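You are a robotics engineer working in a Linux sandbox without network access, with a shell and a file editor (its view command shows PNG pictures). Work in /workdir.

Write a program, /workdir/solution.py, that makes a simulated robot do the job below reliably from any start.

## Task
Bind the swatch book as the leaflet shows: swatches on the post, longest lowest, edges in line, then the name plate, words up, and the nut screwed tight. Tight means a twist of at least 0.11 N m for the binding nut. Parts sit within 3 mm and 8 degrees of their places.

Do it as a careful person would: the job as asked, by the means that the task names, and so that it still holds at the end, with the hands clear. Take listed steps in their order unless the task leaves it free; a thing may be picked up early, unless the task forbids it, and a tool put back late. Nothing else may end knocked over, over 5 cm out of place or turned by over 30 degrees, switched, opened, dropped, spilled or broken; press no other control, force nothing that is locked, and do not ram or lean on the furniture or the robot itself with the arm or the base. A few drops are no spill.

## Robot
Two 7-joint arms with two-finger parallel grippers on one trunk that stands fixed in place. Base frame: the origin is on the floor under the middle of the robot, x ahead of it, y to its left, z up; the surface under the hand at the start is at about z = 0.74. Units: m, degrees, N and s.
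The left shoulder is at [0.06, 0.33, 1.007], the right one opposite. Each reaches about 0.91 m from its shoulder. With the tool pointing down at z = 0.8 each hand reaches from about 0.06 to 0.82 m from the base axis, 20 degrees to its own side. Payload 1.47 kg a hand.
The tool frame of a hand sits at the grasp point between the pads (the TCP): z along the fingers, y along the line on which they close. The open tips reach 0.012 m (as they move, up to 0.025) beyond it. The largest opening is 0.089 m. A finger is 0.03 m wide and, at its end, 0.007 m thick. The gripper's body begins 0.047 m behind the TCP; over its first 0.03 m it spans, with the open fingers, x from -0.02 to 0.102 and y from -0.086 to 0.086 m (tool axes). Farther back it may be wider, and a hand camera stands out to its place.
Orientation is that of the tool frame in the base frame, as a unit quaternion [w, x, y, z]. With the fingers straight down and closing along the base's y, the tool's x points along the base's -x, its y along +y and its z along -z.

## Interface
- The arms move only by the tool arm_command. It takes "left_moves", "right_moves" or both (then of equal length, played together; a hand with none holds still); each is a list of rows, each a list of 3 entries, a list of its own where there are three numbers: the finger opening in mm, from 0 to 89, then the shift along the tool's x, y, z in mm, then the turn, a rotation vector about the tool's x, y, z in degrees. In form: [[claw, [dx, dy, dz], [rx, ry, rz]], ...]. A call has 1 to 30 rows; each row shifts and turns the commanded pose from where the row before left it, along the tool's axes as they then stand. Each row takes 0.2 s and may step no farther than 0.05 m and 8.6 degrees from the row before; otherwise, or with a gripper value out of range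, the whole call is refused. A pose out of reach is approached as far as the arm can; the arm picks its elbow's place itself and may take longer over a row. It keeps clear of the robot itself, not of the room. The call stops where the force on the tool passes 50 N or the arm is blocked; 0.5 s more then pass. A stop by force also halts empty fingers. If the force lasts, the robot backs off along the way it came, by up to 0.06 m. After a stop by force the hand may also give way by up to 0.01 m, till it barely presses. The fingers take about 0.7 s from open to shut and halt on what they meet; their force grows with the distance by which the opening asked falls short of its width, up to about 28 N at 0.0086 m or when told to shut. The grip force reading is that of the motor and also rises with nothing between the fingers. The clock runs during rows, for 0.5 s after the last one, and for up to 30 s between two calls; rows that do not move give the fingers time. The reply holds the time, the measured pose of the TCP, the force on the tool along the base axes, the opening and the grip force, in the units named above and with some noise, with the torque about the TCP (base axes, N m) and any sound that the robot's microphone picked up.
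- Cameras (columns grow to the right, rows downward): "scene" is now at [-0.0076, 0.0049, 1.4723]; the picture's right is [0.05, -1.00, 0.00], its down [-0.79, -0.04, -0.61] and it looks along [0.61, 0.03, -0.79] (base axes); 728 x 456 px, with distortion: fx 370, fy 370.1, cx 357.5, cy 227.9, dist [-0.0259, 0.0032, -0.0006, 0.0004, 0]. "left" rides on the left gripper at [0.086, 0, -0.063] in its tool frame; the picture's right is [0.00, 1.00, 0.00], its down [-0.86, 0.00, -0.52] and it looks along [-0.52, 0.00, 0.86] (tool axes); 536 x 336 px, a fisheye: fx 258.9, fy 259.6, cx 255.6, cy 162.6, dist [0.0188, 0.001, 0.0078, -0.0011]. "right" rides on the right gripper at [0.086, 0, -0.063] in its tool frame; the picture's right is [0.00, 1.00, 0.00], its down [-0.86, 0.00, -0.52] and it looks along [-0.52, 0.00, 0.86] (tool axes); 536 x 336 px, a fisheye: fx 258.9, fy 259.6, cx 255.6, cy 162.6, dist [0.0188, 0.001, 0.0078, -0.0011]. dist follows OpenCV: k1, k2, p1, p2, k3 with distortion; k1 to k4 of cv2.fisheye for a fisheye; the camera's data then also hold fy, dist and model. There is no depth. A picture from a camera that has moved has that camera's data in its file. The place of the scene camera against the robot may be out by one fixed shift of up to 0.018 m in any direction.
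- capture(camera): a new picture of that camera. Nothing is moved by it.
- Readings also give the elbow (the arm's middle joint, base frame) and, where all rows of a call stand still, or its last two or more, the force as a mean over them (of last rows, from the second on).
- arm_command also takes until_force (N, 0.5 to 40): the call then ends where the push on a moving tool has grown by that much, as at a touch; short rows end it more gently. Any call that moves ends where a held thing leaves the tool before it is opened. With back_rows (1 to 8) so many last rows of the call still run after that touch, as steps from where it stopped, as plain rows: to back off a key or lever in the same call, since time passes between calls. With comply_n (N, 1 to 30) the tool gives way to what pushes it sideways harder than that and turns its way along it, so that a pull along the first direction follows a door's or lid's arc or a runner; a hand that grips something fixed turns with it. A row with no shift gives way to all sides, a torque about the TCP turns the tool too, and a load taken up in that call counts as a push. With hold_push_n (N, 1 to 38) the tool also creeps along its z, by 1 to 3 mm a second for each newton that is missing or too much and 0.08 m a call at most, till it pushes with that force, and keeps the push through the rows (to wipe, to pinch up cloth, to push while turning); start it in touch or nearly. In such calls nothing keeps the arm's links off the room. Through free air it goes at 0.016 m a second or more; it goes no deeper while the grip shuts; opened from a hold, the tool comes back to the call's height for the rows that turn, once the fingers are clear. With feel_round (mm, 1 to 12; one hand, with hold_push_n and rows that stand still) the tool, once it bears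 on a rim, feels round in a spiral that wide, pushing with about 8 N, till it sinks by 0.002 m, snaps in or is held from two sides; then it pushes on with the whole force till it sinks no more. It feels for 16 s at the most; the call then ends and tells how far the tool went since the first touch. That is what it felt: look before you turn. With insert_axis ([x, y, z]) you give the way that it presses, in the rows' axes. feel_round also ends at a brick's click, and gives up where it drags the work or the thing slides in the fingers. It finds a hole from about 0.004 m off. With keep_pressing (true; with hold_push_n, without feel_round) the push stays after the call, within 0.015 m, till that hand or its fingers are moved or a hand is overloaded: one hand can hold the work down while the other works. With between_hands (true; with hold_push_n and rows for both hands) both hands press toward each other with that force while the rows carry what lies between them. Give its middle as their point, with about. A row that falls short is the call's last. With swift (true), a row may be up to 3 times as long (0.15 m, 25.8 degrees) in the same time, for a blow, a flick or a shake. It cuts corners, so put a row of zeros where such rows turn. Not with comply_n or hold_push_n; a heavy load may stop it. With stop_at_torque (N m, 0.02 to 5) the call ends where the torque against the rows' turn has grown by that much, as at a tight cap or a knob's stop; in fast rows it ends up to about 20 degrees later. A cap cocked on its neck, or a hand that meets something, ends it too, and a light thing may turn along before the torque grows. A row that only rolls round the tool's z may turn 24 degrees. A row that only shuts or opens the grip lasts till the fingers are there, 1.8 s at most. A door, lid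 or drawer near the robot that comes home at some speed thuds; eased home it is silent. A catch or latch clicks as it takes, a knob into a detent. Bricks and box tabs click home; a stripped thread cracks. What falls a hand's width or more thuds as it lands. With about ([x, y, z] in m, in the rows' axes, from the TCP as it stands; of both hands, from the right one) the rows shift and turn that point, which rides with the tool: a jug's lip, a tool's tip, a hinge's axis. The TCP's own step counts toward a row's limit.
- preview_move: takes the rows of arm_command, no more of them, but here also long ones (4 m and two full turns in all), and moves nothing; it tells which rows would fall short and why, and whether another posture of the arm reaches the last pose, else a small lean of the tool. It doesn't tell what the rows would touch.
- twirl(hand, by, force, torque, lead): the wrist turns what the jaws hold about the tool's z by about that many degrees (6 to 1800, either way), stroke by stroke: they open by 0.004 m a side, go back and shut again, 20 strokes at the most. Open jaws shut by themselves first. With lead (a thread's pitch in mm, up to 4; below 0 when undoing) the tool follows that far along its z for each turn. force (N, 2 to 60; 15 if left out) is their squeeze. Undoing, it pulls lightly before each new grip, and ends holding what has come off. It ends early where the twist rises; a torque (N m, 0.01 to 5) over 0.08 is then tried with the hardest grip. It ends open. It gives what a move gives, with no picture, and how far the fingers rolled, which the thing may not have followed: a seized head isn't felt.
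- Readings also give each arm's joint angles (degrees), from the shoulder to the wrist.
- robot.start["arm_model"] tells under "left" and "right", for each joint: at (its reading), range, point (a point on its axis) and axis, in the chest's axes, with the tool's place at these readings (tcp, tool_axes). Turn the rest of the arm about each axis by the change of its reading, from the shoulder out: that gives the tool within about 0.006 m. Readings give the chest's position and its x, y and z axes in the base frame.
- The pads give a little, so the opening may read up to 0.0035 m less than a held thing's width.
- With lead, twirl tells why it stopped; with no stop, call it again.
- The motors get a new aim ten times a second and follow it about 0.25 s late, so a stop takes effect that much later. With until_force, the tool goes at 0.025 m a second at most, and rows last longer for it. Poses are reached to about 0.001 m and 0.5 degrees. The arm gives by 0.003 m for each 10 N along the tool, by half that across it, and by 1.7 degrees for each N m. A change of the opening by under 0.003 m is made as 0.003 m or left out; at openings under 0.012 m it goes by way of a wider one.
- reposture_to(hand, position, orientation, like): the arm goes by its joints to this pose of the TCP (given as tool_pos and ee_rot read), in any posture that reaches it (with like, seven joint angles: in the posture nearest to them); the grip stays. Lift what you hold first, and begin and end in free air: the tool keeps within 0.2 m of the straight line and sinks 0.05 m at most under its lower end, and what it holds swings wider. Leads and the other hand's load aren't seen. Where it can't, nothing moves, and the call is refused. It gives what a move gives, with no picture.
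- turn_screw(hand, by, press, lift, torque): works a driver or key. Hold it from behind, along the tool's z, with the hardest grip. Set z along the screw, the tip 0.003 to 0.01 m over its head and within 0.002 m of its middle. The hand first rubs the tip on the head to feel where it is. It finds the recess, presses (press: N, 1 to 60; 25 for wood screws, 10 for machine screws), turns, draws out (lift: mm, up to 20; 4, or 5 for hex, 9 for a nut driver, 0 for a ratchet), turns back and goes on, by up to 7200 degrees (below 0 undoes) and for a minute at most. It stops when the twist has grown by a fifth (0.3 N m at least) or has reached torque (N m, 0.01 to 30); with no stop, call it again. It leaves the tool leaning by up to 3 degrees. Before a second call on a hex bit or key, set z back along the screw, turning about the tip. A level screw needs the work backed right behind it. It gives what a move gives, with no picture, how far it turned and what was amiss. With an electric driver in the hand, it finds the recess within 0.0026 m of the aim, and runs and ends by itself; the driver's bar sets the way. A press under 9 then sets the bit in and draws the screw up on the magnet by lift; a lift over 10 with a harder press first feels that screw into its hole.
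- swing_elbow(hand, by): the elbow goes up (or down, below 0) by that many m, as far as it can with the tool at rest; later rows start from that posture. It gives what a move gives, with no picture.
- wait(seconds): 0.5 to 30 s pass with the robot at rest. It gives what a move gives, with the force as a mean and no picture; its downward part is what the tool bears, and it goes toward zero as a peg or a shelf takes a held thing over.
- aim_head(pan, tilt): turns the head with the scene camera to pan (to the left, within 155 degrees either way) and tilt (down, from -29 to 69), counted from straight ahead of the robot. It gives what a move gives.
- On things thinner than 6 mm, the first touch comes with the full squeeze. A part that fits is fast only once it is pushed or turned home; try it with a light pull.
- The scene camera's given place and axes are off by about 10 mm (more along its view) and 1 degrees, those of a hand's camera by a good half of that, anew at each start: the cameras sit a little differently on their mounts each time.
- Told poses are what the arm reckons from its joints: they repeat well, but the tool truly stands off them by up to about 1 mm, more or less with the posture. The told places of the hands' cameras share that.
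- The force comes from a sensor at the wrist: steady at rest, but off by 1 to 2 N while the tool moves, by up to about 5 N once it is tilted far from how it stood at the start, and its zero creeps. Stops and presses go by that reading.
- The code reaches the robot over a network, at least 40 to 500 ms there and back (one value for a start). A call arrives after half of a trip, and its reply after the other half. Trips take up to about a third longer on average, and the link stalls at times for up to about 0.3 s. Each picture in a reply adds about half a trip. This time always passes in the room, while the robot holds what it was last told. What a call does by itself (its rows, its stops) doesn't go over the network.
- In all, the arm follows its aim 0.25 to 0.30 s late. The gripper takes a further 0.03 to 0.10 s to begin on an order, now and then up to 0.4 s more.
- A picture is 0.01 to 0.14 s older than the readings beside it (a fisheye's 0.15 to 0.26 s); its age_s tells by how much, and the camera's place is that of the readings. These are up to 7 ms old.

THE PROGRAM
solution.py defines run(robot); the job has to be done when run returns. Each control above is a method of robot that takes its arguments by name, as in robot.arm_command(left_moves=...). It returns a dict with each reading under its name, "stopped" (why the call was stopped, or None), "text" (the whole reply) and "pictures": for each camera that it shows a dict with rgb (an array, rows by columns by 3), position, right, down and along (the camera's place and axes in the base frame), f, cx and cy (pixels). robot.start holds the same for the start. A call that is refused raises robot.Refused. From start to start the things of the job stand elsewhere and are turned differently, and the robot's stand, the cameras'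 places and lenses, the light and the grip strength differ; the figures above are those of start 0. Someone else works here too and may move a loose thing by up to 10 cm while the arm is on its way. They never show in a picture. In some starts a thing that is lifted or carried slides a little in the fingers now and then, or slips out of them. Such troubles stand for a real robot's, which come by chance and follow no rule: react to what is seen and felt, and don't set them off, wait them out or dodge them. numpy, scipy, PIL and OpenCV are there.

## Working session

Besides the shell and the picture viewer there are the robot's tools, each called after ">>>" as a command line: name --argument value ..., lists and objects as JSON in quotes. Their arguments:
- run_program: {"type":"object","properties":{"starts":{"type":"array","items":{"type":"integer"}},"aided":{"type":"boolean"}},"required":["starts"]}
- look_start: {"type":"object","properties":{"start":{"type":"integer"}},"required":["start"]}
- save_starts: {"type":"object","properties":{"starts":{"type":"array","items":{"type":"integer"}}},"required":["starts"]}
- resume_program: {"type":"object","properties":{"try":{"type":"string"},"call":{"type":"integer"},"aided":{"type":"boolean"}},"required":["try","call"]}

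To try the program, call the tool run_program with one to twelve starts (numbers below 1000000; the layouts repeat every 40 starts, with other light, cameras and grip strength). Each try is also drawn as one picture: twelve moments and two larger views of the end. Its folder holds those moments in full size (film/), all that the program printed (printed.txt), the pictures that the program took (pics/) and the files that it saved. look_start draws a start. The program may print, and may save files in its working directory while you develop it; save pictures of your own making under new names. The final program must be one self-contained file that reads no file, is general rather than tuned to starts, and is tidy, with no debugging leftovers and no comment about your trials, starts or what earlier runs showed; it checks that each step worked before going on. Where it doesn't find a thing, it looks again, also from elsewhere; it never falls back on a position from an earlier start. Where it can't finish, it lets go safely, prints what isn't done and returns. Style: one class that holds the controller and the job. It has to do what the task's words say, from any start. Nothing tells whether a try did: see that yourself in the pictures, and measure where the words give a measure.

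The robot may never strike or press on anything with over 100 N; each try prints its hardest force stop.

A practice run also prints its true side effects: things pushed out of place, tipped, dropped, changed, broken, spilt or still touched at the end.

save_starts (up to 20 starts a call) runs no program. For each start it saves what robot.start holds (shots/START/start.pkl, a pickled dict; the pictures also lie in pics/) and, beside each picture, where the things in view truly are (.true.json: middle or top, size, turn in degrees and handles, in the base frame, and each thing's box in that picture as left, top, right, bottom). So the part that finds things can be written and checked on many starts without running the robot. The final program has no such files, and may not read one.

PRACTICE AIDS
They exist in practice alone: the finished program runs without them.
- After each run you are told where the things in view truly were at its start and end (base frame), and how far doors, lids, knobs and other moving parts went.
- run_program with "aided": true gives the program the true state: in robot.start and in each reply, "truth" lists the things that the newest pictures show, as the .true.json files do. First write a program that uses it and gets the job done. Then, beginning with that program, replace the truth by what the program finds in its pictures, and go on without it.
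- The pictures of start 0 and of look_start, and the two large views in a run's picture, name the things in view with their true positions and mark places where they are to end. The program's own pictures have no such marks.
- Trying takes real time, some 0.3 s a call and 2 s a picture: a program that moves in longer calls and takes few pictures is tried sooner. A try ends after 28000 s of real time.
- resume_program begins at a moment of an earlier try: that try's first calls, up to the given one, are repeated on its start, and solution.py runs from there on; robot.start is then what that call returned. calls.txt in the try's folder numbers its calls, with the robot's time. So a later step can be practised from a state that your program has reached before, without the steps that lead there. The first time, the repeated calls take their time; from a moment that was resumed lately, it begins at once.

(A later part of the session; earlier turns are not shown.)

View /workdir/v/a.png

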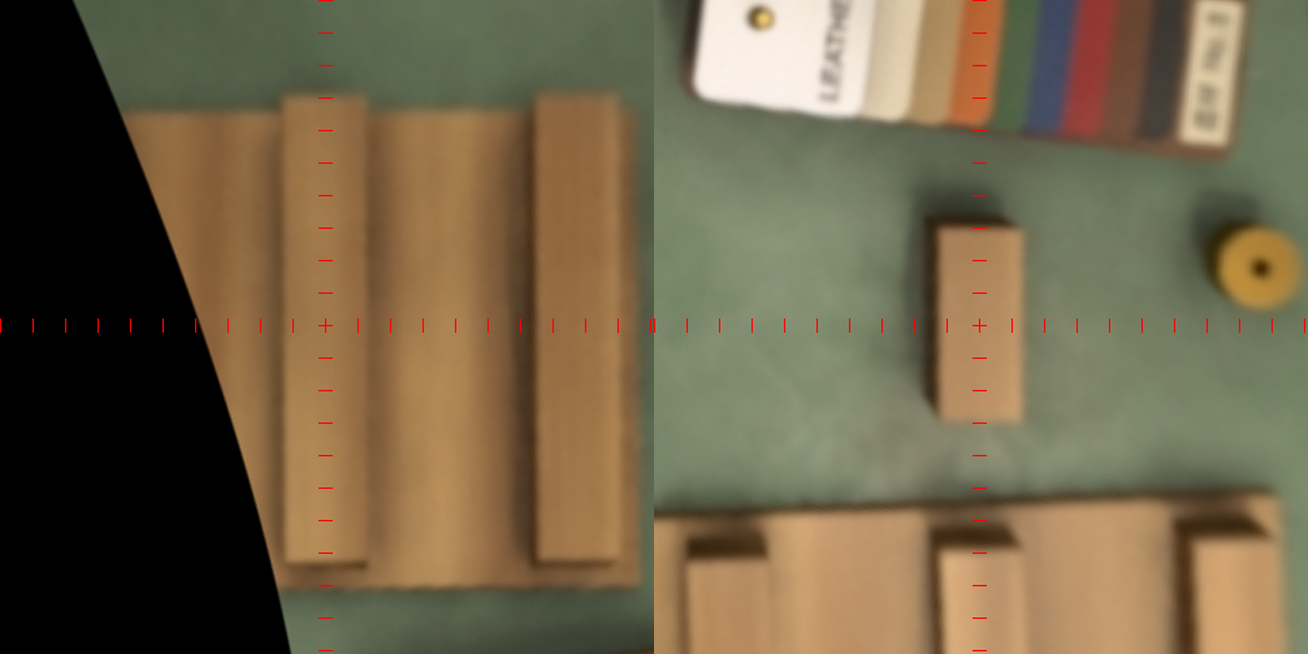

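```bash
cd /workdir && wc -l src/*.py && cat src/10_head.py src/20_arm.py
```

```text
  162 src/10_head.py
  168 src/20_arm.py
  335 src/30_eye.py
  196 src/40_survey.py
  389 src/50_job.py
 1250 total
"""Bind the leather swatch book: swatches on the post, longest lowest, then name plate and nut.

All lengths are in m and all angles in degrees. A pose is a 4 x 4 matrix in the base frame.
A part's own frame lies on its top face in the middle of its hole (the board's: at the foot
of its post), with x toward the near end and z up. The direction of x is its heading.
"""
import itertools
from types import SimpleNamespace as Record

import cv2
import numpy as np
from scipy import ndimage
from scipy.spatial.transform import Rotation


def shape(name, length, colour, width=0.05, thick=0.0029, end=0.016, corner=0.006,
          hole=0.0067, top=0.0198, grip=0.025, shiny=False):
    """A flat part. end and grip: from its hole to its near end and back to where it is gripped;
    top: its height where it is laid out."""
    return Record(name=name, length=length, colour=np.array(colour, float), width=width, thick=thick,
                  end=end, corner=corner, hole=hole, top=top, grip=grip, shiny=shiny)


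SWATCHES = [
    shape("black swatch", 0.154, (52, 52, 52)),
    shape("brown swatch", 0.141, (110, 76, 57)),
    shape("red swatch", 0.128, (132, 50, 48)),
    shape("blue swatch", 0.115, (64, 82, 125)),
    shape("green swatch", 0.102, (78, 108, 80)),
    shape("orange swatch", 0.089, (190, 107, 49)),
    shape("tan swatch", 0.076, (187, 160, 120)),
    shape("white swatch", 0.063, (203, 196, 179)),
]
PLATE = shape("name plate", 0.049, (177, 179, 174), thick=0.004, grip=0.015, shiny=True)
NUT = shape("binding nut", 0.0245, (158, 124, 55), width=0.0245, thick=0.0127, end=0.01225,
            corner=0.01225, hole=0.0062, top=0.0127, grip=0, shiny=True)
BOARD = shape("back board", 0.179, (105, 81, 61), width=0.058, thick=0.005, end=0.02,
              hole=0, top=0.005, grip=0.045)
LABEL = shape("label", 0.014, (215, 210, 190), width=0.047, thick=0, end=-0.143, corner=0.001, hole=0)
POST = Record(top=0.044, pitch=0.001, colour=np.array((190, 150, 60.0)))
REST = shape("share of a swatch rest", 0.157, (0, 0, 0), width=0.08, end=0.0785)
LAYERS = SWATCHES + [PLATE]
PARTS = LAYERS + [NUT, BOARD]
TIGHT = 0.11             # N m

HANDS = {"left": 1, "right": -1}
# How far the finger tips stand beyond the TCP, by the opening.
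TIP_REACH = ((0, 0.023, 0.03, 0.05, 0.06, 0.07, 0.089),
             (0.0244, 0.0252, 0.025, 0.0229, 0.0212, 0.0189, 0.0124))
WIDE_OPEN = 0.089
CARRY_HEIGHT = 0.06      # of the finger tips over the table: clear of the post
FACE_DOWN = np.diag([1.0, -1, -1, 1])
STILL = np.zeros((2, 3))


def frame(position=(0, 0, 0), turn=(0, 0, 0)):
    """The pose with this position and this rotation vector."""
    pose = np.eye(4)
    pose[:3, :3] = Rotation.from_rotvec(turn, degrees=True).as_matrix()
    pose[:3, 3] = position
    return pose


def level(position, heading):
    return frame(position, (0, 0, heading))


def apply(pose, points):
    return np.asarray(points) @ pose[:3, :3].T + pose[:3, 3]


def raised(pose, by):
    return frame((0, 0, by)) @ pose


def turn_of(pose):
    return Rotation.from_matrix(pose[:3, :3]).as_rotvec(degrees=True)


def split(pose):
    """The heading of an upright pose, and the rotation vector that tilts it."""
    axis = np.cross((0, 0, 1), pose[:3, 2])
    tilt = np.degrees(axis * np.arccos(np.clip(pose[2, 2], -1, 1)) / (np.linalg.norm(axis) + 1e-12))
    x = frame(turn=-tilt)[:3, :3] @ pose[:3, 0]
    return np.degrees(np.arctan2(x[1], x[0])), tilt


def heading_of(pose):
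    return split(pose)[0]


def tilt_of(pose):
    return np.linalg.norm(split(pose)[1])


def wrap(angle):
    return (angle + 180) % 360 - 180


def apart(a, b):
    """The distance of two poses, seen from above."""
    return np.linalg.norm(a[:2, 3] - b[:2, 3])


def middle(part, pose):
    return apply(pose, (part.end - part.length / 2, 0, 0))


def footprint(part, margin=0.0):
    """Points all over a part's top face, in its own frame."""
    xs = np.linspace(part.end - part.length - margin, part.end + margin, 2 + int(part.length / 0.015))
    return np.array([(x, y, 0) for x in xs for y in np.linspace(-1, 1, 5) * (part.width / 2 + margin)])


def finger_room(part, grip):
    """Points that the open fingers cover beside a part, so far behind its hole."""
    return np.array([(x - grip, side * (part.width / 2 + y), 0)
                     for x in (-0.015, 0, 0.015) for y in (0.007, 0.015) for side in (1, -1)])


def tip_reach(opening):
    return np.interp(opening, *TIP_REACH)


def finger_tips(tool, opening):
    """The two inner corners of each finger's tip."""
    return apply(tool, [[(x, side * opening / 2, tip_reach(opening)) for x in (-0.015, 0.015)] for side in (1, -1)])


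def other_hand(hand):
    return "left" if hand == "right" else "right"


def adjust(errors, values, weight, scale, rounds=4):
    """Least squares that disregard errors far over scale, for values expected within about 1."""
    unit = np.eye(len(values))
    for _ in range(rounds):
        error = errors(values)
        slopes = np.column_stack([(errors(values + 1e-3 * step) - error) / 1e-3 for step in unit])
        trust = weight / (1 + (error / scale) ** 2)
        values = values - np.linalg.solve(slopes.T @ (trust[:, None] * slopes) + unit,
                                          slopes.T @ (trust * error) + values)
    return values


class SwatchBookBinder:
    def __init__(self, robot):
        self.robot = robot
        self.state = robot.start
        self.arms = {hand: self.measure_arm(hand) for hand in HANDS}
        self.claw = {hand: self.opening(hand) for hand in HANDS}
        self.mount = {hand: self.told_mount(hand) for hand in HANDS}
        self.table = {hand: 0.74 for hand in HANDS}     # as each arm reckons it
        self.table_colour = {}
        self.fixtures = []                              # outlines of the rests and the block
        self.area = None                                # outline of the table's part that is in use
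        self.places = {}                                # part name -> pose where last seen
        self.held = {hand: None for hand in HANDS}
        self.book_place = None                          # where the board was found to lie well
        self.stacked = 0                                # parts on the post
        self.misses = 0                                 # failed grasps of the present part

    # ------------------------------------------------------------------ arms

    def measure_arm(self, hand):
        """The shoulder's place and the lengths that decide how far the hand reaches."""
        model = self.robot.start["arm_model"][hand]
        joints, tcp = np.array(model["point"]), np.array(model["tcp"])
        along = np.array(model["tool_axes"])[2]
        hand_length = (tcp - joints[5]) @ along
        return Record(
            shoulder=joints[1] + self.robot.start["chest position"],
            length=np.linalg.norm(joints[3] - joints[1]) + np.linalg.norm(joints[5] - joints[3]),
            hand_length=hand_length,
            wrist_offset=np.linalg.norm(tcp - joints[5] - hand_length * along),
            wrist_sense=-np.sign(np.dot(model["axis"][6], along)))

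    def tool(self, hand):
        pose = frame(self.state[hand + "_tool_pos"])
        pose[:3, :3] = Rotation.from_quat(np.roll(self.state[hand + "_ee_rot"], -1)).as_matrix()
        return pose

    def opening(self, hand):
        return self.state[hand + "_gripper_width"]

    def spare_reach(self, hand, tool):
        """How much farther than this pose the arm could stretch."""
        arm, along = self.arms[hand], tool[:3, 2]
        span = tool[:3, 3] - arm.hand_length * along - arm.shoulder
        across = np.linalg.norm(span - (span @ along) * along) - arm.wrist_offset
        return arm.length - np.hypot(across, span @ along)

    def bearing(self, hand, pose):
        """The direction from the shoulder to a pose, seen from above."""
        x, y = pose[:2, 3] - self.arms[hand].shoulder[:2]
        return np.degrees(np.arctan2(y, x))

    def nearest_hand(self, pose):
        return "left" if pose[1, 3] > 0 else "right"

    def within_reach(self, hand, tool, point, axis=None):
        """The tool leant about a point, and about an axis if given, till the arm reaches it."""
        outward = -level((0, 0, 0), self.bearing(hand, tool))[:3, 1]
        axis = outward if axis is None else axis * np.copysign(1, axis @ outward)
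        for lean in np.arange(0, 40, 0.5):
            leant = frame(point, axis * lean) @ frame(-point) @ tool
            if self.spare_reach(hand, leant) > 0.012:
                return leant
        raise RuntimeError(f"the {hand} hand cannot reach {np.round(point, 2)}")

    def wrist_turn(self, hand, goal):
        """The change of heading to the goal, the way round that the wrist's range allows."""
        start, sense = self.tool(hand), self.arms[hand].wrist_sense
        turn = wrap(heading_of(goal @ FACE_DOWN) - heading_of(start @ FACE_DOWN))
        swing = wrap(self.bearing(hand, goal) - self.bearing(hand, start))
        wrist = self.state[hand + "_joint angles"][6] + sense * (turn - swing)
        if abs(wrist) > 180 and abs(turn - swing) > 5:
            turn -= 360 * sense * np.sign(wrist)
        return turn

    def send(self, hand, rows, **stops):
        """Play rows of (shift, turn); True if they ran to their end."""
        claw = float(min(89, 1000 * self.claw[hand]))
        rows = [[claw, [1000 * float(v) for v in shift], [float(v) for v in turn]]
                for shift, turn in rows]
        for first in range(0, len(rows), 30):
            self.state = self.robot.arm_command(**{hand + "_moves": rows[first:first + 30]}, **stops)
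            if self.state["stopped"]:
                return False
        return True

    def move(self, hand, goal, step=0.035, still=0, **stops):
        """Go straight to the goal, then stand still for so many rows; False if stopped."""
        start = self.tool(hand)
        heading, tilt = split(start @ FACE_DOWN)
        turn, more_tilt = self.wrist_turn(hand, goal), split(goal @ FACE_DOWN)[1] - tilt
        way = goal[:3, 3] - start[:3, 3]
        count = int(max(np.linalg.norm(way) / step, np.hypot(turn, np.linalg.norm(more_tilt)) / 8)) + 1
        poses = [frame(start[:3, 3] + t * way, tilt + t * more_tilt)
                 @ level((0, 0, 0), heading + t * turn) @ FACE_DOWN
                 for t in np.linspace(0, 1, count + 1)]
        steps = [np.linalg.inv(a) @ b for a, b in zip(poses, poses[1:])] + [np.eye(4)] * still
        return self.send(hand, [(s[:3, 3], turn_of(s)) for s in steps], **stops)

    def shift(self, hand, way, step=0.035, still=0, **stops):
        """Shift the commanded pose by a vector in the base frame; False if stopped."""
        count = int(np.linalg.norm(way) / step) + 1
        part = self.tool(hand)[:3, :3].T @ way / count
        return self.send(hand, [(part, np.zeros(3))] * count + [STILL] * still, **stops)

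    def set_claw(self, hand, opening):
        self.claw[hand] = opening
        return self.send(hand, [STILL] * 2)

    def miss(self, hand, goal):
        """How far the tool stands from the goal: distance and angle."""
        error = np.linalg.inv(goal) @ self.tool(hand)
        return np.linalg.norm(error[:3, 3]), np.linalg.norm(turn_of(error))

    def settle(self, hand, goal, point=(0, 0, 0)):
        """Come down to the goal, and again from a corrected place if a point of the tool misses.

        The joints' play stays the same only while the arm keeps moving the same way.
        """
        run_up = np.array([0, 0, 0.008])
        free = self.move(hand, raised(goal, run_up[2]))
        for attempt in range(4):
            free = free and self.shift(hand, -run_up, step=0.004, still=1)
            error = apply(goal, point) - apply(self.tool(hand), point)
            if not free or np.linalg.norm(error[:2]) < 0.00045 or attempt == 3:
                return free
            free = self.shift(hand, run_up + 0.8 * error)

    def lower(self, hand, by, force=3, step=0.004):
        """Go straight down, gently; False if the hand or what it holds touched something."""
        return self.shift(hand, (0, 0, -by), step=step, until_force=force)

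    def reposture(self, hand, goal):
        """Go to the goal by the joints, with the elbow up."""
        bearing, side = self.bearing(hand, goal), HANDS[hand]
        wrist = self.arms[hand].wrist_sense * wrap(heading_of(goal @ FACE_DOWN) - bearing)
        quaternion = np.roll(Rotation.from_matrix(goal[:3, :3]).as_quat(), 1)
        self.state = self.robot.reposture_to(
            hand=hand, position=goal[:3, 3].tolist(), orientation=quaternion.tolist(),
            like=[float(-side * bearing), 10, 0, 105, 0, 65, float(wrist)])

    def carrying_height(self, hand):
        """Of the TCP, so that the hand passes over the post, or the held board over the rests."""
        board = self.held[hand] and self.held[hand].part is BOARD
        return self.table[hand] + tip_reach(self.opening(hand)) + (0.03 if board else CARRY_HEIGHT)

    def rise(self, hand):
        """Lift the hand straight up to the carrying height."""
        short = self.carrying_height(hand) - self.tool(hand)[2, 3]
        return short < 0.003 or self.shift(hand, (0, 0, short), step=0.02)

    def travel(self, hand, goal, still=2):
        """Go to the goal over everything on the table; False if a held part slipped out."""
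        other = other_hand(hand)
        if HANDS[other] * (self.tool(other)[1, 3] - goal[1, 3]) < 0.3:
            self.park(other)
        above = raised(goal, max(0, self.carrying_height(hand) - goal[2, 3]))
        ways = [above] if above[2, 3] - goal[2, 3] < 0.002 else [above, goal]
        free = self.rise(hand) and all(
            self.move(hand, pose, still=still * (pose is ways[-1])) for pose in ways)
        if not free and self.held[hand] and not self.is_holding(hand):
            return False
        distance, angle = self.miss(hand, goal)
        if distance > 0.005 or angle > 2:
            self.rise(hand)
            self.reposture(hand, raised(above, 0.05))
            self.move(hand, goal, still=still)
            distance, angle = self.miss(hand, goal)
            if distance > 0.005 or angle > 2:
                raise RuntimeError(f"the {hand} hand did not get to {np.round(goal[:3, 3], 3)}")
        return True

    def park(self, hand):
        heading = heading_of(self.tool(hand) @ FACE_DOWN)
        goal = level((0.45, 0.46 * HANDS[hand], self.table[hand] + 0.2), np.clip(heading, -120, 120))
        self.rise(hand)
        self.move(hand, goal @ FACE_DOWN, step=0.045)
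        if abs(self.state[hand + "_joint angles"][2]) > 30 and not self.held[hand]:
            self.reposture(hand, goal @ FACE_DOWN)

    def is_holding(self, hand):
        """Whether the fingers, asked to shut further, stand on the held part."""
        self.set_claw(hand, self.claw[hand])
        return abs(self.opening(hand) - self.held[hand].part.width) < 0.0025
```

```bash
cd /workdir && cat src/30_eye.py
```

```text
    # --------------------------------------------------------------- cameras

    def told_mount(self, hand):
        """The camera's pose in the tool frame, as the robot tells it."""
        picture = self.state["pictures"][hand]
        camera = frame(picture["position"])
        axes = np.column_stack([picture[axis] for axis in ("right", "down", "along")])
        camera[:3, :3] = Rotation.from_matrix(axes).as_matrix()
        return np.linalg.inv(self.tool(hand)) @ camera

    def look(self, hand):
        """A picture of the hand's camera, with a mask of what the hand itself leaves free."""
        return self.make_view(hand, self.robot.capture(camera=hand)["pictures"][hand])

    def make_view(self, hand, picture):
        view = Record(hand=hand, lens=picture, tool=self.tool(hand),
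                      rgb=picture["rgb"].astype(np.float32))
        view.free = np.zeros(view.rgb.shape[:2], np.float32)
        view.free[2:-12, 2:-2] = 1
        rows, columns = np.indices(view.free.shape)
        view.free[np.hypot(columns - picture["cx"], rows - picture["cy"]) > 1.08 * picture["f"]] = 0
        half, tip = self.opening(hand) / 2, tip_reach(self.opening(hand))
        for side in (1, -1):
            for thick, front, back in ((0.009, -0.001, 0.014), (0.015, 0.012, 0.04), (0.05, 0.036, 0.07)):
                self.hide(view, apply(view.tool, [(x, side * y, tip - z) for x in (-0.017, 0, 0.017)
                                                  for y in (half - 0.001, half + thick)
                                                  for z in (front, back)]))
        return view

    def hide(self, view, points):
        """Take what these points span out of the view's mask."""
        hull = cv2.convexHull(np.round(self.project(view, points)).astype(np.int32))
        cv2.fillConvexPoly(view.free, hull, 0)

    def camera(self, view):
        return view.tool @ self.mount[view.hand]

    def project(self, view, points, camera=None):
        """The pixels at which the fisheye shows points of the base frame."""
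        camera = self.camera(view) if camera is None else camera
        local, lens = (points - camera[:3, 3]) @ camera[:3, :3], view.lens
        radius = np.maximum(np.hypot(local[..., 0], local[..., 1]), 1e-9)
        angle = np.arctan2(radius, local[..., 2])
        scale = angle * np.polyval([*lens["dist"][3::-1], 1], np.minimum(angle, 1.4) ** 2) / radius
        return local[..., :2] * scale[..., None] * (lens["f"], lens["fy"]) + (lens["cx"], lens["cy"])

    @staticmethod
    def sample(image, pixels):
        grid = pixels.astype(np.float32).reshape(len(pixels), -1, 2)
        values = cv2.remap(image, grid[..., 0], grid[..., 1], cv2.INTER_LINEAR)
        return values.reshape(pixels.shape[:-1] + image.shape[2:])

    def colours(self, view, points):
        """The colours seen at these points, and which of them are in free view."""
        pixels = self.project(view, points)
        return self.sample(view.rgb, pixels), self.sample(view.free, pixels) > 0.99

    def top_view(self, view, centre, radius, cell):
        """A square of the level plane through centre: rows along x, columns along y."""
        steps = np.arange(-round(radius / cell), round(radius / cell) + 1) * cell
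        points = np.stack(np.meshgrid(steps, steps, [0], indexing="ij"), -1)[:, :, 0] + centre
        return (points, *self.colours(view, points))

    @staticmethod
    def tint(rgb):
        """Two hues and the brightness, on a scale on which light and shade only add."""
        red, green, blue = np.moveaxis(np.log(rgb + 12), -1, 0)
        return np.stack([red - green, blue - green, (red + green + blue) / 3], -1)

    def likeness(self, rgb, colour, hue=0.11, light=0.45):
        """From 0 to 1: how well colours agree with a given one."""
        difference = (self.tint(rgb) - self.tint(colour)) / (hue, hue, light)
        return np.exp(-0.5 * (difference ** 2).sum(-1))

    def part_likeness(self, rgb, part):
        return self.likeness(rgb, part.colour, *((0.16, 0.8) if part.shiny else ()))

    def table_likeness(self, rgb, hand):
        return self.likeness(rgb, self.table_colour[hand], hue=0.07, light=0.6)

    def learn_table_colour(self, view):
        """The table's colour is the commonest one in the middle of the work space."""
        _, rgb, free = self.top_view(view, (0.6, 0, self.table[view.hand]), 0.24, 0.008)
        rgb = rgb[free]
        votes = self.likeness(rgb[None], rgb[::10, None], hue=0.03, light=0.3)
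        self.table_colour[view.hand] = np.median(rgb[votes[votes.sum(1).argmax()] > 0.3], axis=0)

    # -------------------------------------------------------------- outlines

    def outline(self, part):
        """Points on a part's top edges, their normals, and which edge each is on (4: the hole).

        The label stands in for the board's far edge, which it outshines.
        """
        x, y = part.length / 2 - part.corner, part.width / 2 - part.corner
        rim = []
        for edge, (a, b) in enumerate((((x, -y), (x, y)), ((x, y), (-x, y)),
                                       ((-x, y), (-x, -y)), ((-x, -y), (x, -y)))):
            count = int(np.hypot(a[0] - b[0], a[1] - b[1]) / 0.0025)
            rim += [(np.add(a, np.subtract(b, a) * (i + 0.5) / count), 90 * edge, edge)
                    for i in range(count)]
            arc = 2 if count else 8
            rim += [(np.array(b), 90 * (edge + (i + 0.5) / arc), (edge + 2 * i // arc) % 4)
                    for i in range(arc)]
        centres, angles, edges = (np.array(column) for column in zip(*rim))
        normals = np.column_stack([np.cos(np.radians(angles)), np.sin(np.radians(angles)), 0 * angles])
        points = np.column_stack([centres + (part.end - part.length / 2, 0), 0 * angles])
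        points += part.corner * normals
        if part.hole:
            angles = np.arange(20) * np.pi / 10
            ring = np.column_stack([np.cos(angles), np.sin(angles), 0 * angles])
            points, normals = np.vstack([points, ring * part.hole / 2]), np.vstack([normals, -ring])
            edges = np.append(edges, [4] * 20)
        if part is BOARD:
            label, kept = self.outline(LABEL), points[:, 0] > LABEL.end - LABEL.length
            points, normals = np.vstack([points[kept], label[0]]), np.vstack([normals[kept], label[1]])
            edges = np.append(edges[kept], [2] * len(label[2]))
        return points, normals, edges

    def find_edges(self, view, part, pose, span):
        """Across each point of the outline, the sharpest change of colour within span pixels."""
        points, normals, edges = self.outline(part)
        eye = apply(np.linalg.inv(pose), self.camera(view)[:3, 3])
        label = (edges == 2) & (part is BOARD)
        wall = np.outer((((eye - points) * normals).sum(1) > 0) & ~label, (0, 0, part.thick))

        def pixels(of):
            return self.project(view, apply(pose, of))

        along = pixels(points + 1e-4 * np.cross((0, 0, 1), normals)) - pixels(points)
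        along /= np.linalg.norm(along, axis=1, keepdims=True)
        across = along[:, ::-1] * (-1, 1)
        wall_width = abs(((pixels(points - wall) - pixels(points)) * across).sum(1))
        if part.colour.max() < 60:      # a dark part's side wall cannot be told from its face
            points = points - wall
        expected = pixels(points)
        offsets = np.arange(-span - 1.5, span + 1.6, 0.5)
        grid = (expected[:, None, None] + offsets[:, None, None] * across[:, None, None]
                + np.array([-1, 0, 1])[:, None] * along[:, None, None])
        profile = self.sample(view.rgb, grid).mean(2)
        change = np.linalg.norm(profile[:, 3:] - profile[:, :-3], axis=2)
        before, peak, after = change[:, :-2], change[:, 1:-1], change[:, 2:]
        offsets = offsets[1:-4] + 0.75
        colour = np.where(label[:, None], LABEL.colour, part.colour)[:, None]
        own = 0.2 + self.likeness(profile[:, :-5], colour, hue=0.16, light=0.8)
        merit = own * peak * (peak >= before) * (peak >= after) * np.exp(-(offsets / span) ** 2)
        best = np.arange(len(points)), merit.argmax(1)
        bend = np.minimum(before[best] - 2 * peak[best] + after[best], -1e-3)
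        offset = offsets[best[1]] + 0.25 * np.clip((before[best] - after[best]) / bend, -1, 1)
        seen = self.sample(view.free, grid[:, [0, len(offsets) // 2, -1], 1]).min(1) > 0.99
        sharp = (merit[best] > 0) * np.clip(peak[best] / 8 - 0.75, 0, 1)
        return Record(points=points, edges=edges, across=across, seen=seen, sharp=sharp,
                      pixels=expected + offset[:, None] * across, offset=offset, wall=wall_width,
                      weight=seen * sharp / (1 + (wall_width / 2) ** 2))

    def edge_errors(self, view, pose, found, camera=None):
        """By how many pixels a part at this pose misses the edges found."""
        pixels = self.project(view, apply(pose, found.points), camera)
        return ((pixels - found.pixels) * found.across).sum(1)

    def fit(self, view, part, pose, place=0.004, height=0.0, tilt=0.0, turn=10.0):
        """Fit a part's outline to the picture, from a pose that may be off by about so much."""
        leeway = np.array([place, place, height, tilt, tilt, turn * (part is not NUT)]) + 1e-9
        widest = place * view.lens["f"] / np.linalg.norm(pose[:3, 3] - self.camera(view)[:3, 3])
        spans = [max(2, round(widest * share)) for share in (1, 0.7, 0.45, 0.25, 0)]
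        change = np.zeros(6)

        def changed(by):
            return pose @ frame(*np.split(by * leeway, 2))

        for span in spans:
            found = self.find_edges(view, part, changed(change), span)
            change = adjust(lambda by: self.edge_errors(view, changed(by), found),
                            change, found.weight, span / 4)
        return changed(change)

    def edge_support(self, view, part, pose):
        """From 0 to 1: how well the picture shows the near end, a side, the far end, a side, the hole."""
        found = self.find_edges(view, part, pose, 2)
        hits = found.sharp * (abs(found.offset) < 1 + found.wall / 2)
        sides = [hits[found.seen & (found.edges == edge)] for edge in range(5)]
        return np.array([side.sum() / max(len(side), 3) for side in sides])

    def support(self, view, part, pose, edges=(0, 1, 2, 3)):
        return self.edge_support(view, part, pose)[list(edges)].mean()

    def face_likeness(self, view, part, pose):
        """How well the top face has the part's colour."""
        rgb, free = self.colours(view, apply(pose, footprint(part, -0.004)))
        return self.part_likeness(rgb[free], part).mean() if free.any() else 0

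    def hole_contrast(self, view, part, pose):
        """How much the place of the hole stands out from the face round it."""
        angles = np.arange(12) * np.pi / 6
        rings = np.multiply.outer((0.001, 0.002, 0.003, 0.0055),
                                  np.column_stack([np.cos(angles), np.sin(angles), 0 * angles]))
        rgb, free = self.colours(view, apply(pose, rings))
        return np.linalg.norm(rgb[:3] - np.median(rgb[3], axis=0), axis=2).mean() if free.all() else None

    def layer_height(self, count):
        """Of the top of so many layers over the board's face."""
        return sum(part.thick for part in LAYERS[:count])

    def book_likeness(self, view, pose):
        """How well the label and each layer's free strip show their colours where they belong."""
        strips = [(LABEL.end - LABEL.length + 0.003, 0, LABEL.colour)]
        strips += [(part.end - part.length + 0.004, self.layer_height(i + 1), part.colour)
                   for i, part in enumerate(LAYERS[:self.stacked])]
        scores = []
        for x, z, colour in strips:
            rgb, free = self.colours(view, apply(pose, [(x, y, z) for y in np.linspace(-0.02, 0.02, 9)]))
            scores.append(np.mean(self.likeness(rgb, colour, hue=0.14, light=0.6) * free))
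        return np.array(scores)

    @staticmethod
    def turned_over(part, pose):
        """The poses that give the same outline as this one."""
        centre = frame((part.end - part.length / 2, 0, 0))
        step = 90 if abs(part.length - part.width) < 0.005 else 180
        return [pose @ centre @ level((0, 0, 0), turn) @ np.linalg.inv(centre)
                for turn in range(0, 360, step)]

    def turn_hole_first(self, view, part, pose):
        """Of the poses with the same outline, the one that has the hole (or the post) right."""
        poses = self.turned_over(part, pose)
        if part is BOARD:
            return max(poses, key=lambda option: self.book_likeness(view, option).sum())
        return max(poses, key=lambda option: self.hole_contrast(view, part, option) or 8)

    def candidates(self, view, part, centre, radius, headings):
        """Level poses round centre at which a top view looks like the part, best first."""
        cell = 0.001 if part is NUT else 0.002
        points, rgb, free = self.top_view(view, centre, radius + 0.6 * part.length, cell)
        rgb = cv2.GaussianBlur(rgb, (0, 0), 0.6)
        table = self.table_likeness(rgb, view.hand)
        inside = free * (1 - table if part is BOARD else self.part_likeness(rgb, part))
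        slopes = [slope * free[..., None] for slope in np.gradient(self.tint(rgb) * (1.5, 1.5, 1), axis=(0, 1))]
        length, width, size = round(part.length / cell), round(part.width / cell), len(rgb)

        def mean(image, rows, columns, down=0, right=0):
            return np.roll(cv2.blur(image, (columns, rows)), (-down, -right), (0, 1))

        found = []
        for heading in headings:
            cos, sin = np.cos(np.radians(heading)), np.sin(np.radians(heading))
            ends = (np.linalg.norm(cos * slopes[0] + sin * slopes[1], axis=2)
                    - np.linalg.norm(cos * slopes[1] - sin * slopes[0], axis=2)) / 0.05
            maps = np.dstack([np.clip(ends, 0, 1), np.clip(-ends, 0, 1), inside, table]).astype(np.float32)
            warp = cv2.getRotationMatrix2D((size // 2, size // 2), -float(heading), 1)
            ends, sides, face, around = cv2.split(cv2.warpAffine(maps, warp, (size, size)))
            ends, sides = cv2.dilate(ends, np.ones((3, 1))), cv2.dilate(sides, np.ones((1, 3)))
            score = sum(mean(ends, 1, width * 2 // 3, sign * length // 2, 0)
                        + mean(sides, length * 2 // 3, 1, 0, sign * width // 2) for sign in (1, -1)) / 4
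            score *= mean(face, *((length - 4, width - 4) if part is not NUT else (17, 17)))
            if part is BOARD or part is NUT:
                score *= 0.25 + sum(mean(around, 3, width, sign * (length // 2 + 6), 0)
                                    + mean(around, length, 3, 0, sign * (width // 2 + 6))
                                    for sign in (1, -1)) * 0.75 / 4
            for _ in range(2):
                _, best, _, (column, row) = cv2.minMaxLoc(score)
                cv2.circle(score, (column, row), width // 2, 0, -1)
                offset = (row - size // 2) * cell + part.length / 2 - part.end, (column - size // 2) * cell, 0
                found.append((best, level(centre, heading) @ frame(offset)))
        found.sort(key=lambda item: -item[0])
        distinct = []
        for score, pose in found:
            if score > 0.1 and all(np.linalg.norm(middle(part, pose) - middle(part, other)) > 0.01
                                   for _, other in distinct):
                distinct.append((score, pose))
        return distinct[:3]

    def is_shown(self, view, part, pose):
        """Whether the view shows the part there. Light parts stand out, so more is asked of them."""
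        edges = self.edge_support(view, part, pose)[:4]
        return (edges.min() > 0.3 and edges.mean() > (0.92 if part.colour.max() > 150 else 0.75)
                and (part is not BOARD or self.book_likeness(view, pose)[0] > 0.4))

    def find(self, view, part, centre, radius, headings=None, slack=0.003):
        """The part's pose if it shows within radius of centre (its top's middle), else None."""
        if headings is None or part is NUT:
            headings = [0] if part is NUT else range(0, 180, 4)
        best, best_score = None, 0
        for score, pose in self.candidates(view, part, centre, radius, headings):
            pose = self.fit(view, part, self.turn_hole_first(view, part, pose), height=slack)
            pose = self.turn_hole_first(view, part, pose)
            score *= self.support(view, part, pose) ** 2
            if score > best_score and abs(pose[2, 3] - centre[2]) < 2 * slack + 0.002 and self.is_shown(view, part, pose):
                best, best_score = pose, score
        return best

    def find_post(self, view, near):
        """The top of the post, seen from straight above as the middle of rings; None if unseen."""
        cell = 0.00015
        points, rgb, free = self.top_view(view, near, 0.009, cell)
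        radii = np.hypot(*np.mgrid[-30:31, -30:31]) * cell
        rings = [np.exp(-((radii - radius) / 0.0002) ** 2) for radius in np.arange(0.0015, 0.0037, 0.0003)]
        means = np.array([cv2.filter2D(rgb, -1, ring / ring.sum()) for ring in rings])
        contrast = np.sqrt((np.diff(means, axis=0) ** 2).sum((0, 3)))
        brass = self.likeness(cv2.blur(rgb, (17, 17)), POST.colour, hue=0.25, light=1.0)
        merit = contrast * (brass > 0.4) * ndimage.binary_erosion(free, iterations=24)
        best = np.unravel_index(merit.argmax(), merit.shape)
        self.note("post", 1000 * (points[best] - near)[:2], merit[best], brass[best], rgb[best])  #D
        return points[best] if merit[best] > 12 else None

    def find_layer(self, view, book, index):
        """The pose of a layer on the post, and how well the view shows it."""
        part, pose = LAYERS[index], raised(book, self.layer_height(index + 1))
        turns = np.degrees(0.0015 / part.length) * np.arange(-25, 26)
        pose = max((pose @ level((0, 0, 0), turn) for turn in sorted(turns, key=abs)),
                   key=lambda option: self.support(view, part, option))
        pose = self.fit(view, part, pose, place=0.001)
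        return pose, self.support(view, part, pose)

    def layer_turn(self, view, book, index):
        """How far a layer in the stack is turned about the post, by its free end, and how well that shows."""
        part, pose = LAYERS[index], raised(book, self.layer_height(index + 1))
        free_end = part.end - part.length + (0.03 if part is PLATE else 0.012)

        def shown(turn):
            found = self.find_edges(view, part, pose @ level((0, 0, 0), turn), 2)
            hits = found.sharp * np.exp(-found.offset ** 2)
            return hits[found.seen & (found.points[:, 0] < free_end)].sum() / (found.points[:, 0] < free_end).sum()

        turn = max(sorted(np.degrees(0.0005 / part.length) * np.arange(-20, 21), key=abs), key=shown)
        return turn, shown(turn)

    def find_nut(self, view):
        """The pose of the nut on the post; None if it does not show there."""
        book = self.places[BOARD.name]
        down = self.layer_height(len(LAYERS)) + NUT.thick
        poses = [self.fit(view, NUT, raised(book, down + gap), place=0.003, height=0.002) for gap in (0, 0.003, 0.006)]
        pose = max(poses, key=lambda option: self.support(view, NUT, option, range(5)))
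        self.note("nut", 1000 * (pose - raised(book, down))[:3, 3], np.array([self.support(view, NUT, pose, [e]) for e in range(5)]), self.face_likeness(view, NUT, pose))  #D
        shown = self.support(view, NUT, pose) > 0.55 and self.face_likeness(view, NUT, pose) > 0.2
        return pose if shown and apart(pose, book) < 0.004 else None
```

```bash
cd /workdir && cat src/40_survey.py
```

```text
    # ---------------------------------------------------------------- survey

    def look_at(self, hand, point, heading, height):
        """A picture of a point, from so high over the table and with the camera at this heading."""
        camera, point = self.mount[hand][:3, 3], np.array([*point[:2], self.table[hand]])
        ahead = camera[0] - (height - camera[2]) * np.tan(np.radians(20))
        pose = level(point, heading) @ frame((-ahead, 0, height)) @ FACE_DOWN
        self.travel(hand, self.within_reach(hand, pose, point), still=3)
        return self.look(hand)

    def calibrate(self, hand, views, places):
        """Adjust the camera's mount till all views agree on where the swatches lie."""
        parts = [part for part in SWATCHES if part.name in places]
        told, sightings = self.mount[hand], []
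        for v, view in enumerate(views):
            for p, part in enumerate(parts):
                place = places[part.name]
                pose = self.find(view, part, middle(part, place), 0.04,
                                 heading_of(place) + np.arange(-8, 9, 4), slack=0.01)
                if pose is not None:
                    pose = min(self.turned_over(part, pose), key=lambda option: apart(option, place))
                    sightings.append((v, p, self.find_edges(view, part, pose, 2)))
        if len({v for v, _, _ in sightings}) < len(views) - 1:
            return False

        def unpack(values):
            mount = told @ frame(0.006 * values[:3], 0.6 * values[3:6])
            moves, strays = np.split(values[6:].reshape(-1, 3), [len(parts)])
            poses = [places[part.name] @ level((0.02 * x, 0.02 * y, 0), 3 * turn)
                     for part, (x, y, turn) in zip(parts, moves)]
            return mount, poses, [frame(0.0003 * stray) @ view.tool @ mount for view, stray in zip(views, strays)]

        def errors(values):
            _, poses, cameras = unpack(values)
            return np.concatenate([self.edge_errors(views[v], poses[p], found, cameras[v])
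                                   for v, p, found in sightings])

        values = np.zeros(6 + 3 * len(parts) + 3 * len(views))
        for scale in (10, 2, 0.7, 0.5):
            if scale < 1:
                sightings = [(v, p, self.find_edges(view, part, poses[p], 2))
                             for v, view in enumerate(views) for p, part in enumerate(parts)]
            weight = np.concatenate([found.weight * (found.edges < 4) for _, _, found in sightings])
            values = adjust(errors, values, weight, scale)
            self.mount[hand], poses, _ = unpack(values)
        self.note("calibrated", hand, len(parts), np.round(values[:6], 1), np.median(abs(errors(values))[weight > 0.3]), values[-3 * len(views):])  #D
        return np.median(abs(errors(values))[weight > 0.3]) < 0.4

    def survey(self, hand):
        """Calibrate the hand's camera on the swatches on its side; returns the views taken."""
        side = HANDS[hand]
        self.reposture(hand, level((0.42, 0.3 * side, self.table[hand] + 0.28), -90 * side) @ FACE_DOWN)
        for x, y in ((0.56, 0.2), (0.62, 0.1), (0.5, 0.3), (0.56, 0.2)):
            centre = np.array([x, side * y, self.table[hand] + SWATCHES[0].top])
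            views = [self.look_at(hand, centre, -90 * side, 0.3)]
            self.learn_table_colour(views[0])
            places = {}
            for part in SWATCHES:
                pose = self.find(views[0], part, centre, 0.24, slack=0.01)
                if pose is not None and middle(part, pose)[1] * side > 0:
                    places[part.name] = raised(pose, centre[2] - pose[2, 3])
            if len(places) < 2:
                continue
            centre = np.mean([middle(part, places[part.name]) for part in SWATCHES if part.name in places], 0)
            for heading, height, ahead in ((-90, 0.16, -0.04), (0, 0.24, 0), (90, 0.16, 0.04), (90, 0.28, -0.15)):
                views.append(self.look_at(hand, centre + (ahead, 0, 0), heading * side, height))
            if self.calibrate(hand, views, places):
                return views + [self.look_at(hand, (0.58, 0), 90 * side, 0.28)]
        raise RuntimeError(f"the {hand} camera could not be calibrated on the swatches")

    def spot(self, view, part, centre=(0.58, 0), radius=0.38, height=None):
        """Look for a part that lies so high over the table, and note its place if it shows."""
        centre = np.array([*centre[:2], self.table[view.hand] + (height or part.top)])
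        pose = self.find(view, part, centre, radius)
        if pose is not None:
            self.places[part.name] = pose
        return pose is not None

    def locate(self, part):
        """Look for a part, first round its last place and then all over the work space."""
        last = [middle(part, self.places[part.name])] if part.name in self.places else []
        grid = [(x, y, 0) for x in (0.5, 0.68) for y in (0.1, 0.3, -0.3, -0.1)]
        heights = [part.top] if part is BOARD else [part.top, *(part.thick + np.arange(0, 0.03, 0.008))]
        for heading, height in ((90, 0.24), (0, 0.18)):
            for point in last + sorted(grid, key=lambda point: np.linalg.norm(point - last[0]) if last else 0):
                hand = self.nearest_hand(frame(point))
                view = self.look_at(hand, point, heading * HANDS[hand], height)
                if any(self.spot(view, part, point, 0.18, over) for over in heights):
                    self.note("located", part.name, self.places[part.name][:3, 3], heading_of(self.places[part.name]))  #D
                    return
        raise RuntimeError(f"the {part.name} is nowhere to be seen")

    def take_stock(self):
        """Calibrate both hands, find all parts and map the work space."""
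        views = [view for hand in HANDS for view in self.survey(hand)]
        for part in PARTS:
            if any(self.spot(view, part) for view in views):
                centre = middle(part, self.places[part.name])
                nearest_first = sorted(views, key=lambda view: np.linalg.norm(self.camera(view)[:3, 3] - centre))
                any(self.spot(view, part, centre, 0.02) for view in nearest_first)
            else:
                self.locate(part)
        self.map_work_space()
        for hand in HANDS:
            self.feel_table(hand)

    def map_work_space(self):
        """Note where the rests and the plate's block stand, and the area that the job takes up."""
        for part in SWATCHES:
            pose = self.places[part.name]
            self.fixtures.append(apply(level(middle(part, pose), heading_of(pose)), footprint(REST)))
        for points in (footprint(PLATE, 0.006), finger_room(PLATE, PLATE.grip)):
            self.fixtures.append(apply(self.places[PLATE.name], points))
        self.area = np.vstack([apply(self.places[part.name], footprint(part, 0.015)) for part in PARTS])

    def free_room(self, without=None):
        """A function that tells how far points are from the things and the work space's rim."""
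        corner, cell = np.array([0.1, -0.6]), 0.002
        bare = np.zeros((450, 600), np.uint8)

        def cells(points):
            return np.clip(np.round((points[..., :2] - corner) / cell), 0, np.subtract(bare.shape, 1)).astype(np.int32)

        def paint(points, value):
            cv2.fillConvexPoly(bare, cv2.convexHull(cells(points)[:, ::-1].copy()), value)

        if without in (None, BOARD):
            paint(self.area, 1)
        else:
            bare[:] = 1
        for outline in self.fixtures:
            paint(outline, 0)
        for part in PARTS[self.stacked:]:
            if part is not without:
                paint(apply(self.places[part.name], footprint(part)), 0)
        distance = (ndimage.distance_transform_edt(bare) - ndimage.distance_transform_edt(1 - bare)) * cell
        return lambda points: distance[tuple(np.moveaxis(cells(points), -1, 0))]

    @staticmethod
    def spots():
        """A grid over the part of the table that both hands reach."""
        return np.array([(x, y, 0) for x in np.arange(0.3, 0.7, 0.005) for y in np.arange(-0.25, 0.25, 0.005)])

    def bareness(self, spots):
        """How well spots suit as a bare place near the middle of the work space."""
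        return np.minimum(self.free_room()(spots), 0.04) - 0.03 * np.linalg.norm(spots - (0.52, 0, 0), axis=1)

    def feel_table(self, hand):
        """Touch the bare table to learn its height, and with it that of the camera."""
        spots, reach = self.spots(), tip_reach(0.02)
        merit = self.bareness(spots)
        self.set_claw(hand, 0.02)
        for _ in range(4):
            spot = spots[merit.argmax()]
            self.travel(hand, level(spot + (0, 0, self.table[hand] + reach + 0.025), 0) @ FACE_DOWN)
            touched = not self.lower(hand, 0.04, step=0.002)
            higher = self.tool(hand)[2, 3] - reach - self.table[hand]
            self.note("table", hand, higher, self.state[hand + "_contact_force"], spot)  #D
            self.rise(hand)
            if touched and abs(higher) < 0.003:
                self.table[hand] += higher
                self.mount[hand] = frame((0, 0, -higher)) @ self.mount[hand]
                self.set_claw(hand, WIDE_OPEN)
                return
            merit[np.linalg.norm(spots - spot, axis=1) < 0.06] = -1
        raise RuntimeError(f"the {hand} hand did not feel the table")

    def book_margin(self, posts, heading, room):
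        """The least room or reach to spare for the work on a board with its post at these points."""
        def at(points):
            return posts[:, None] + apply(level((0, 0, 0), heading), points)

        margins = [room(at(np.vstack([footprint(BOARD), finger_room(BOARD, 0.025)]))).min(1),
                   self.area[:, 0].max() - 0.06 - posts[:, 0]]     # the leaflet stands behind
        for hand, arm in self.arms.items():
            spans = at([(0, 0, 0), (-0.07, 0, 0)])[..., :2] - arm.shoulder[:2]
            bearings = np.degrees(np.arctan2(spans[:, 0, 1], spans[:, 0, 0]))
            margins += [0.695 - np.linalg.norm(spans, axis=2).max(1), (165 - abs(wrap(heading - bearings))) / 1000]
        return np.min(margins, axis=0)

    def better_place(self):
        """A pose for the board at which both hands can work on it; None if it lies well enough."""
        book, spots, room = self.places[BOARD.name], self.spots(), self.free_room(without=BOARD)
        now = self.book_margin(book[None, :3, 3], heading_of(book), room)[0]
        options = []
        for turn in range(-180, 180, 10):
            margins = self.book_margin(spots, heading_of(book) + turn, room)
            merit = np.minimum(margins, 0.02) - 0.01 * np.linalg.norm(spots[:, :2] - (0.5, 0), axis=1)
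            best = merit.argmax()
            options.append((merit[best] - 7e-5 * abs(turn), margins[best], turn, spots[best]))
        _, margin, turn, spot = max(options, key=lambda option: option[0])
        self.note("margin", now, margin, turn, spot)  #D
        if now >= 0 or margin < now + 0.008:
            return None
        return level(spot + (0, 0, book[2, 3]), heading_of(book) + turn)
```

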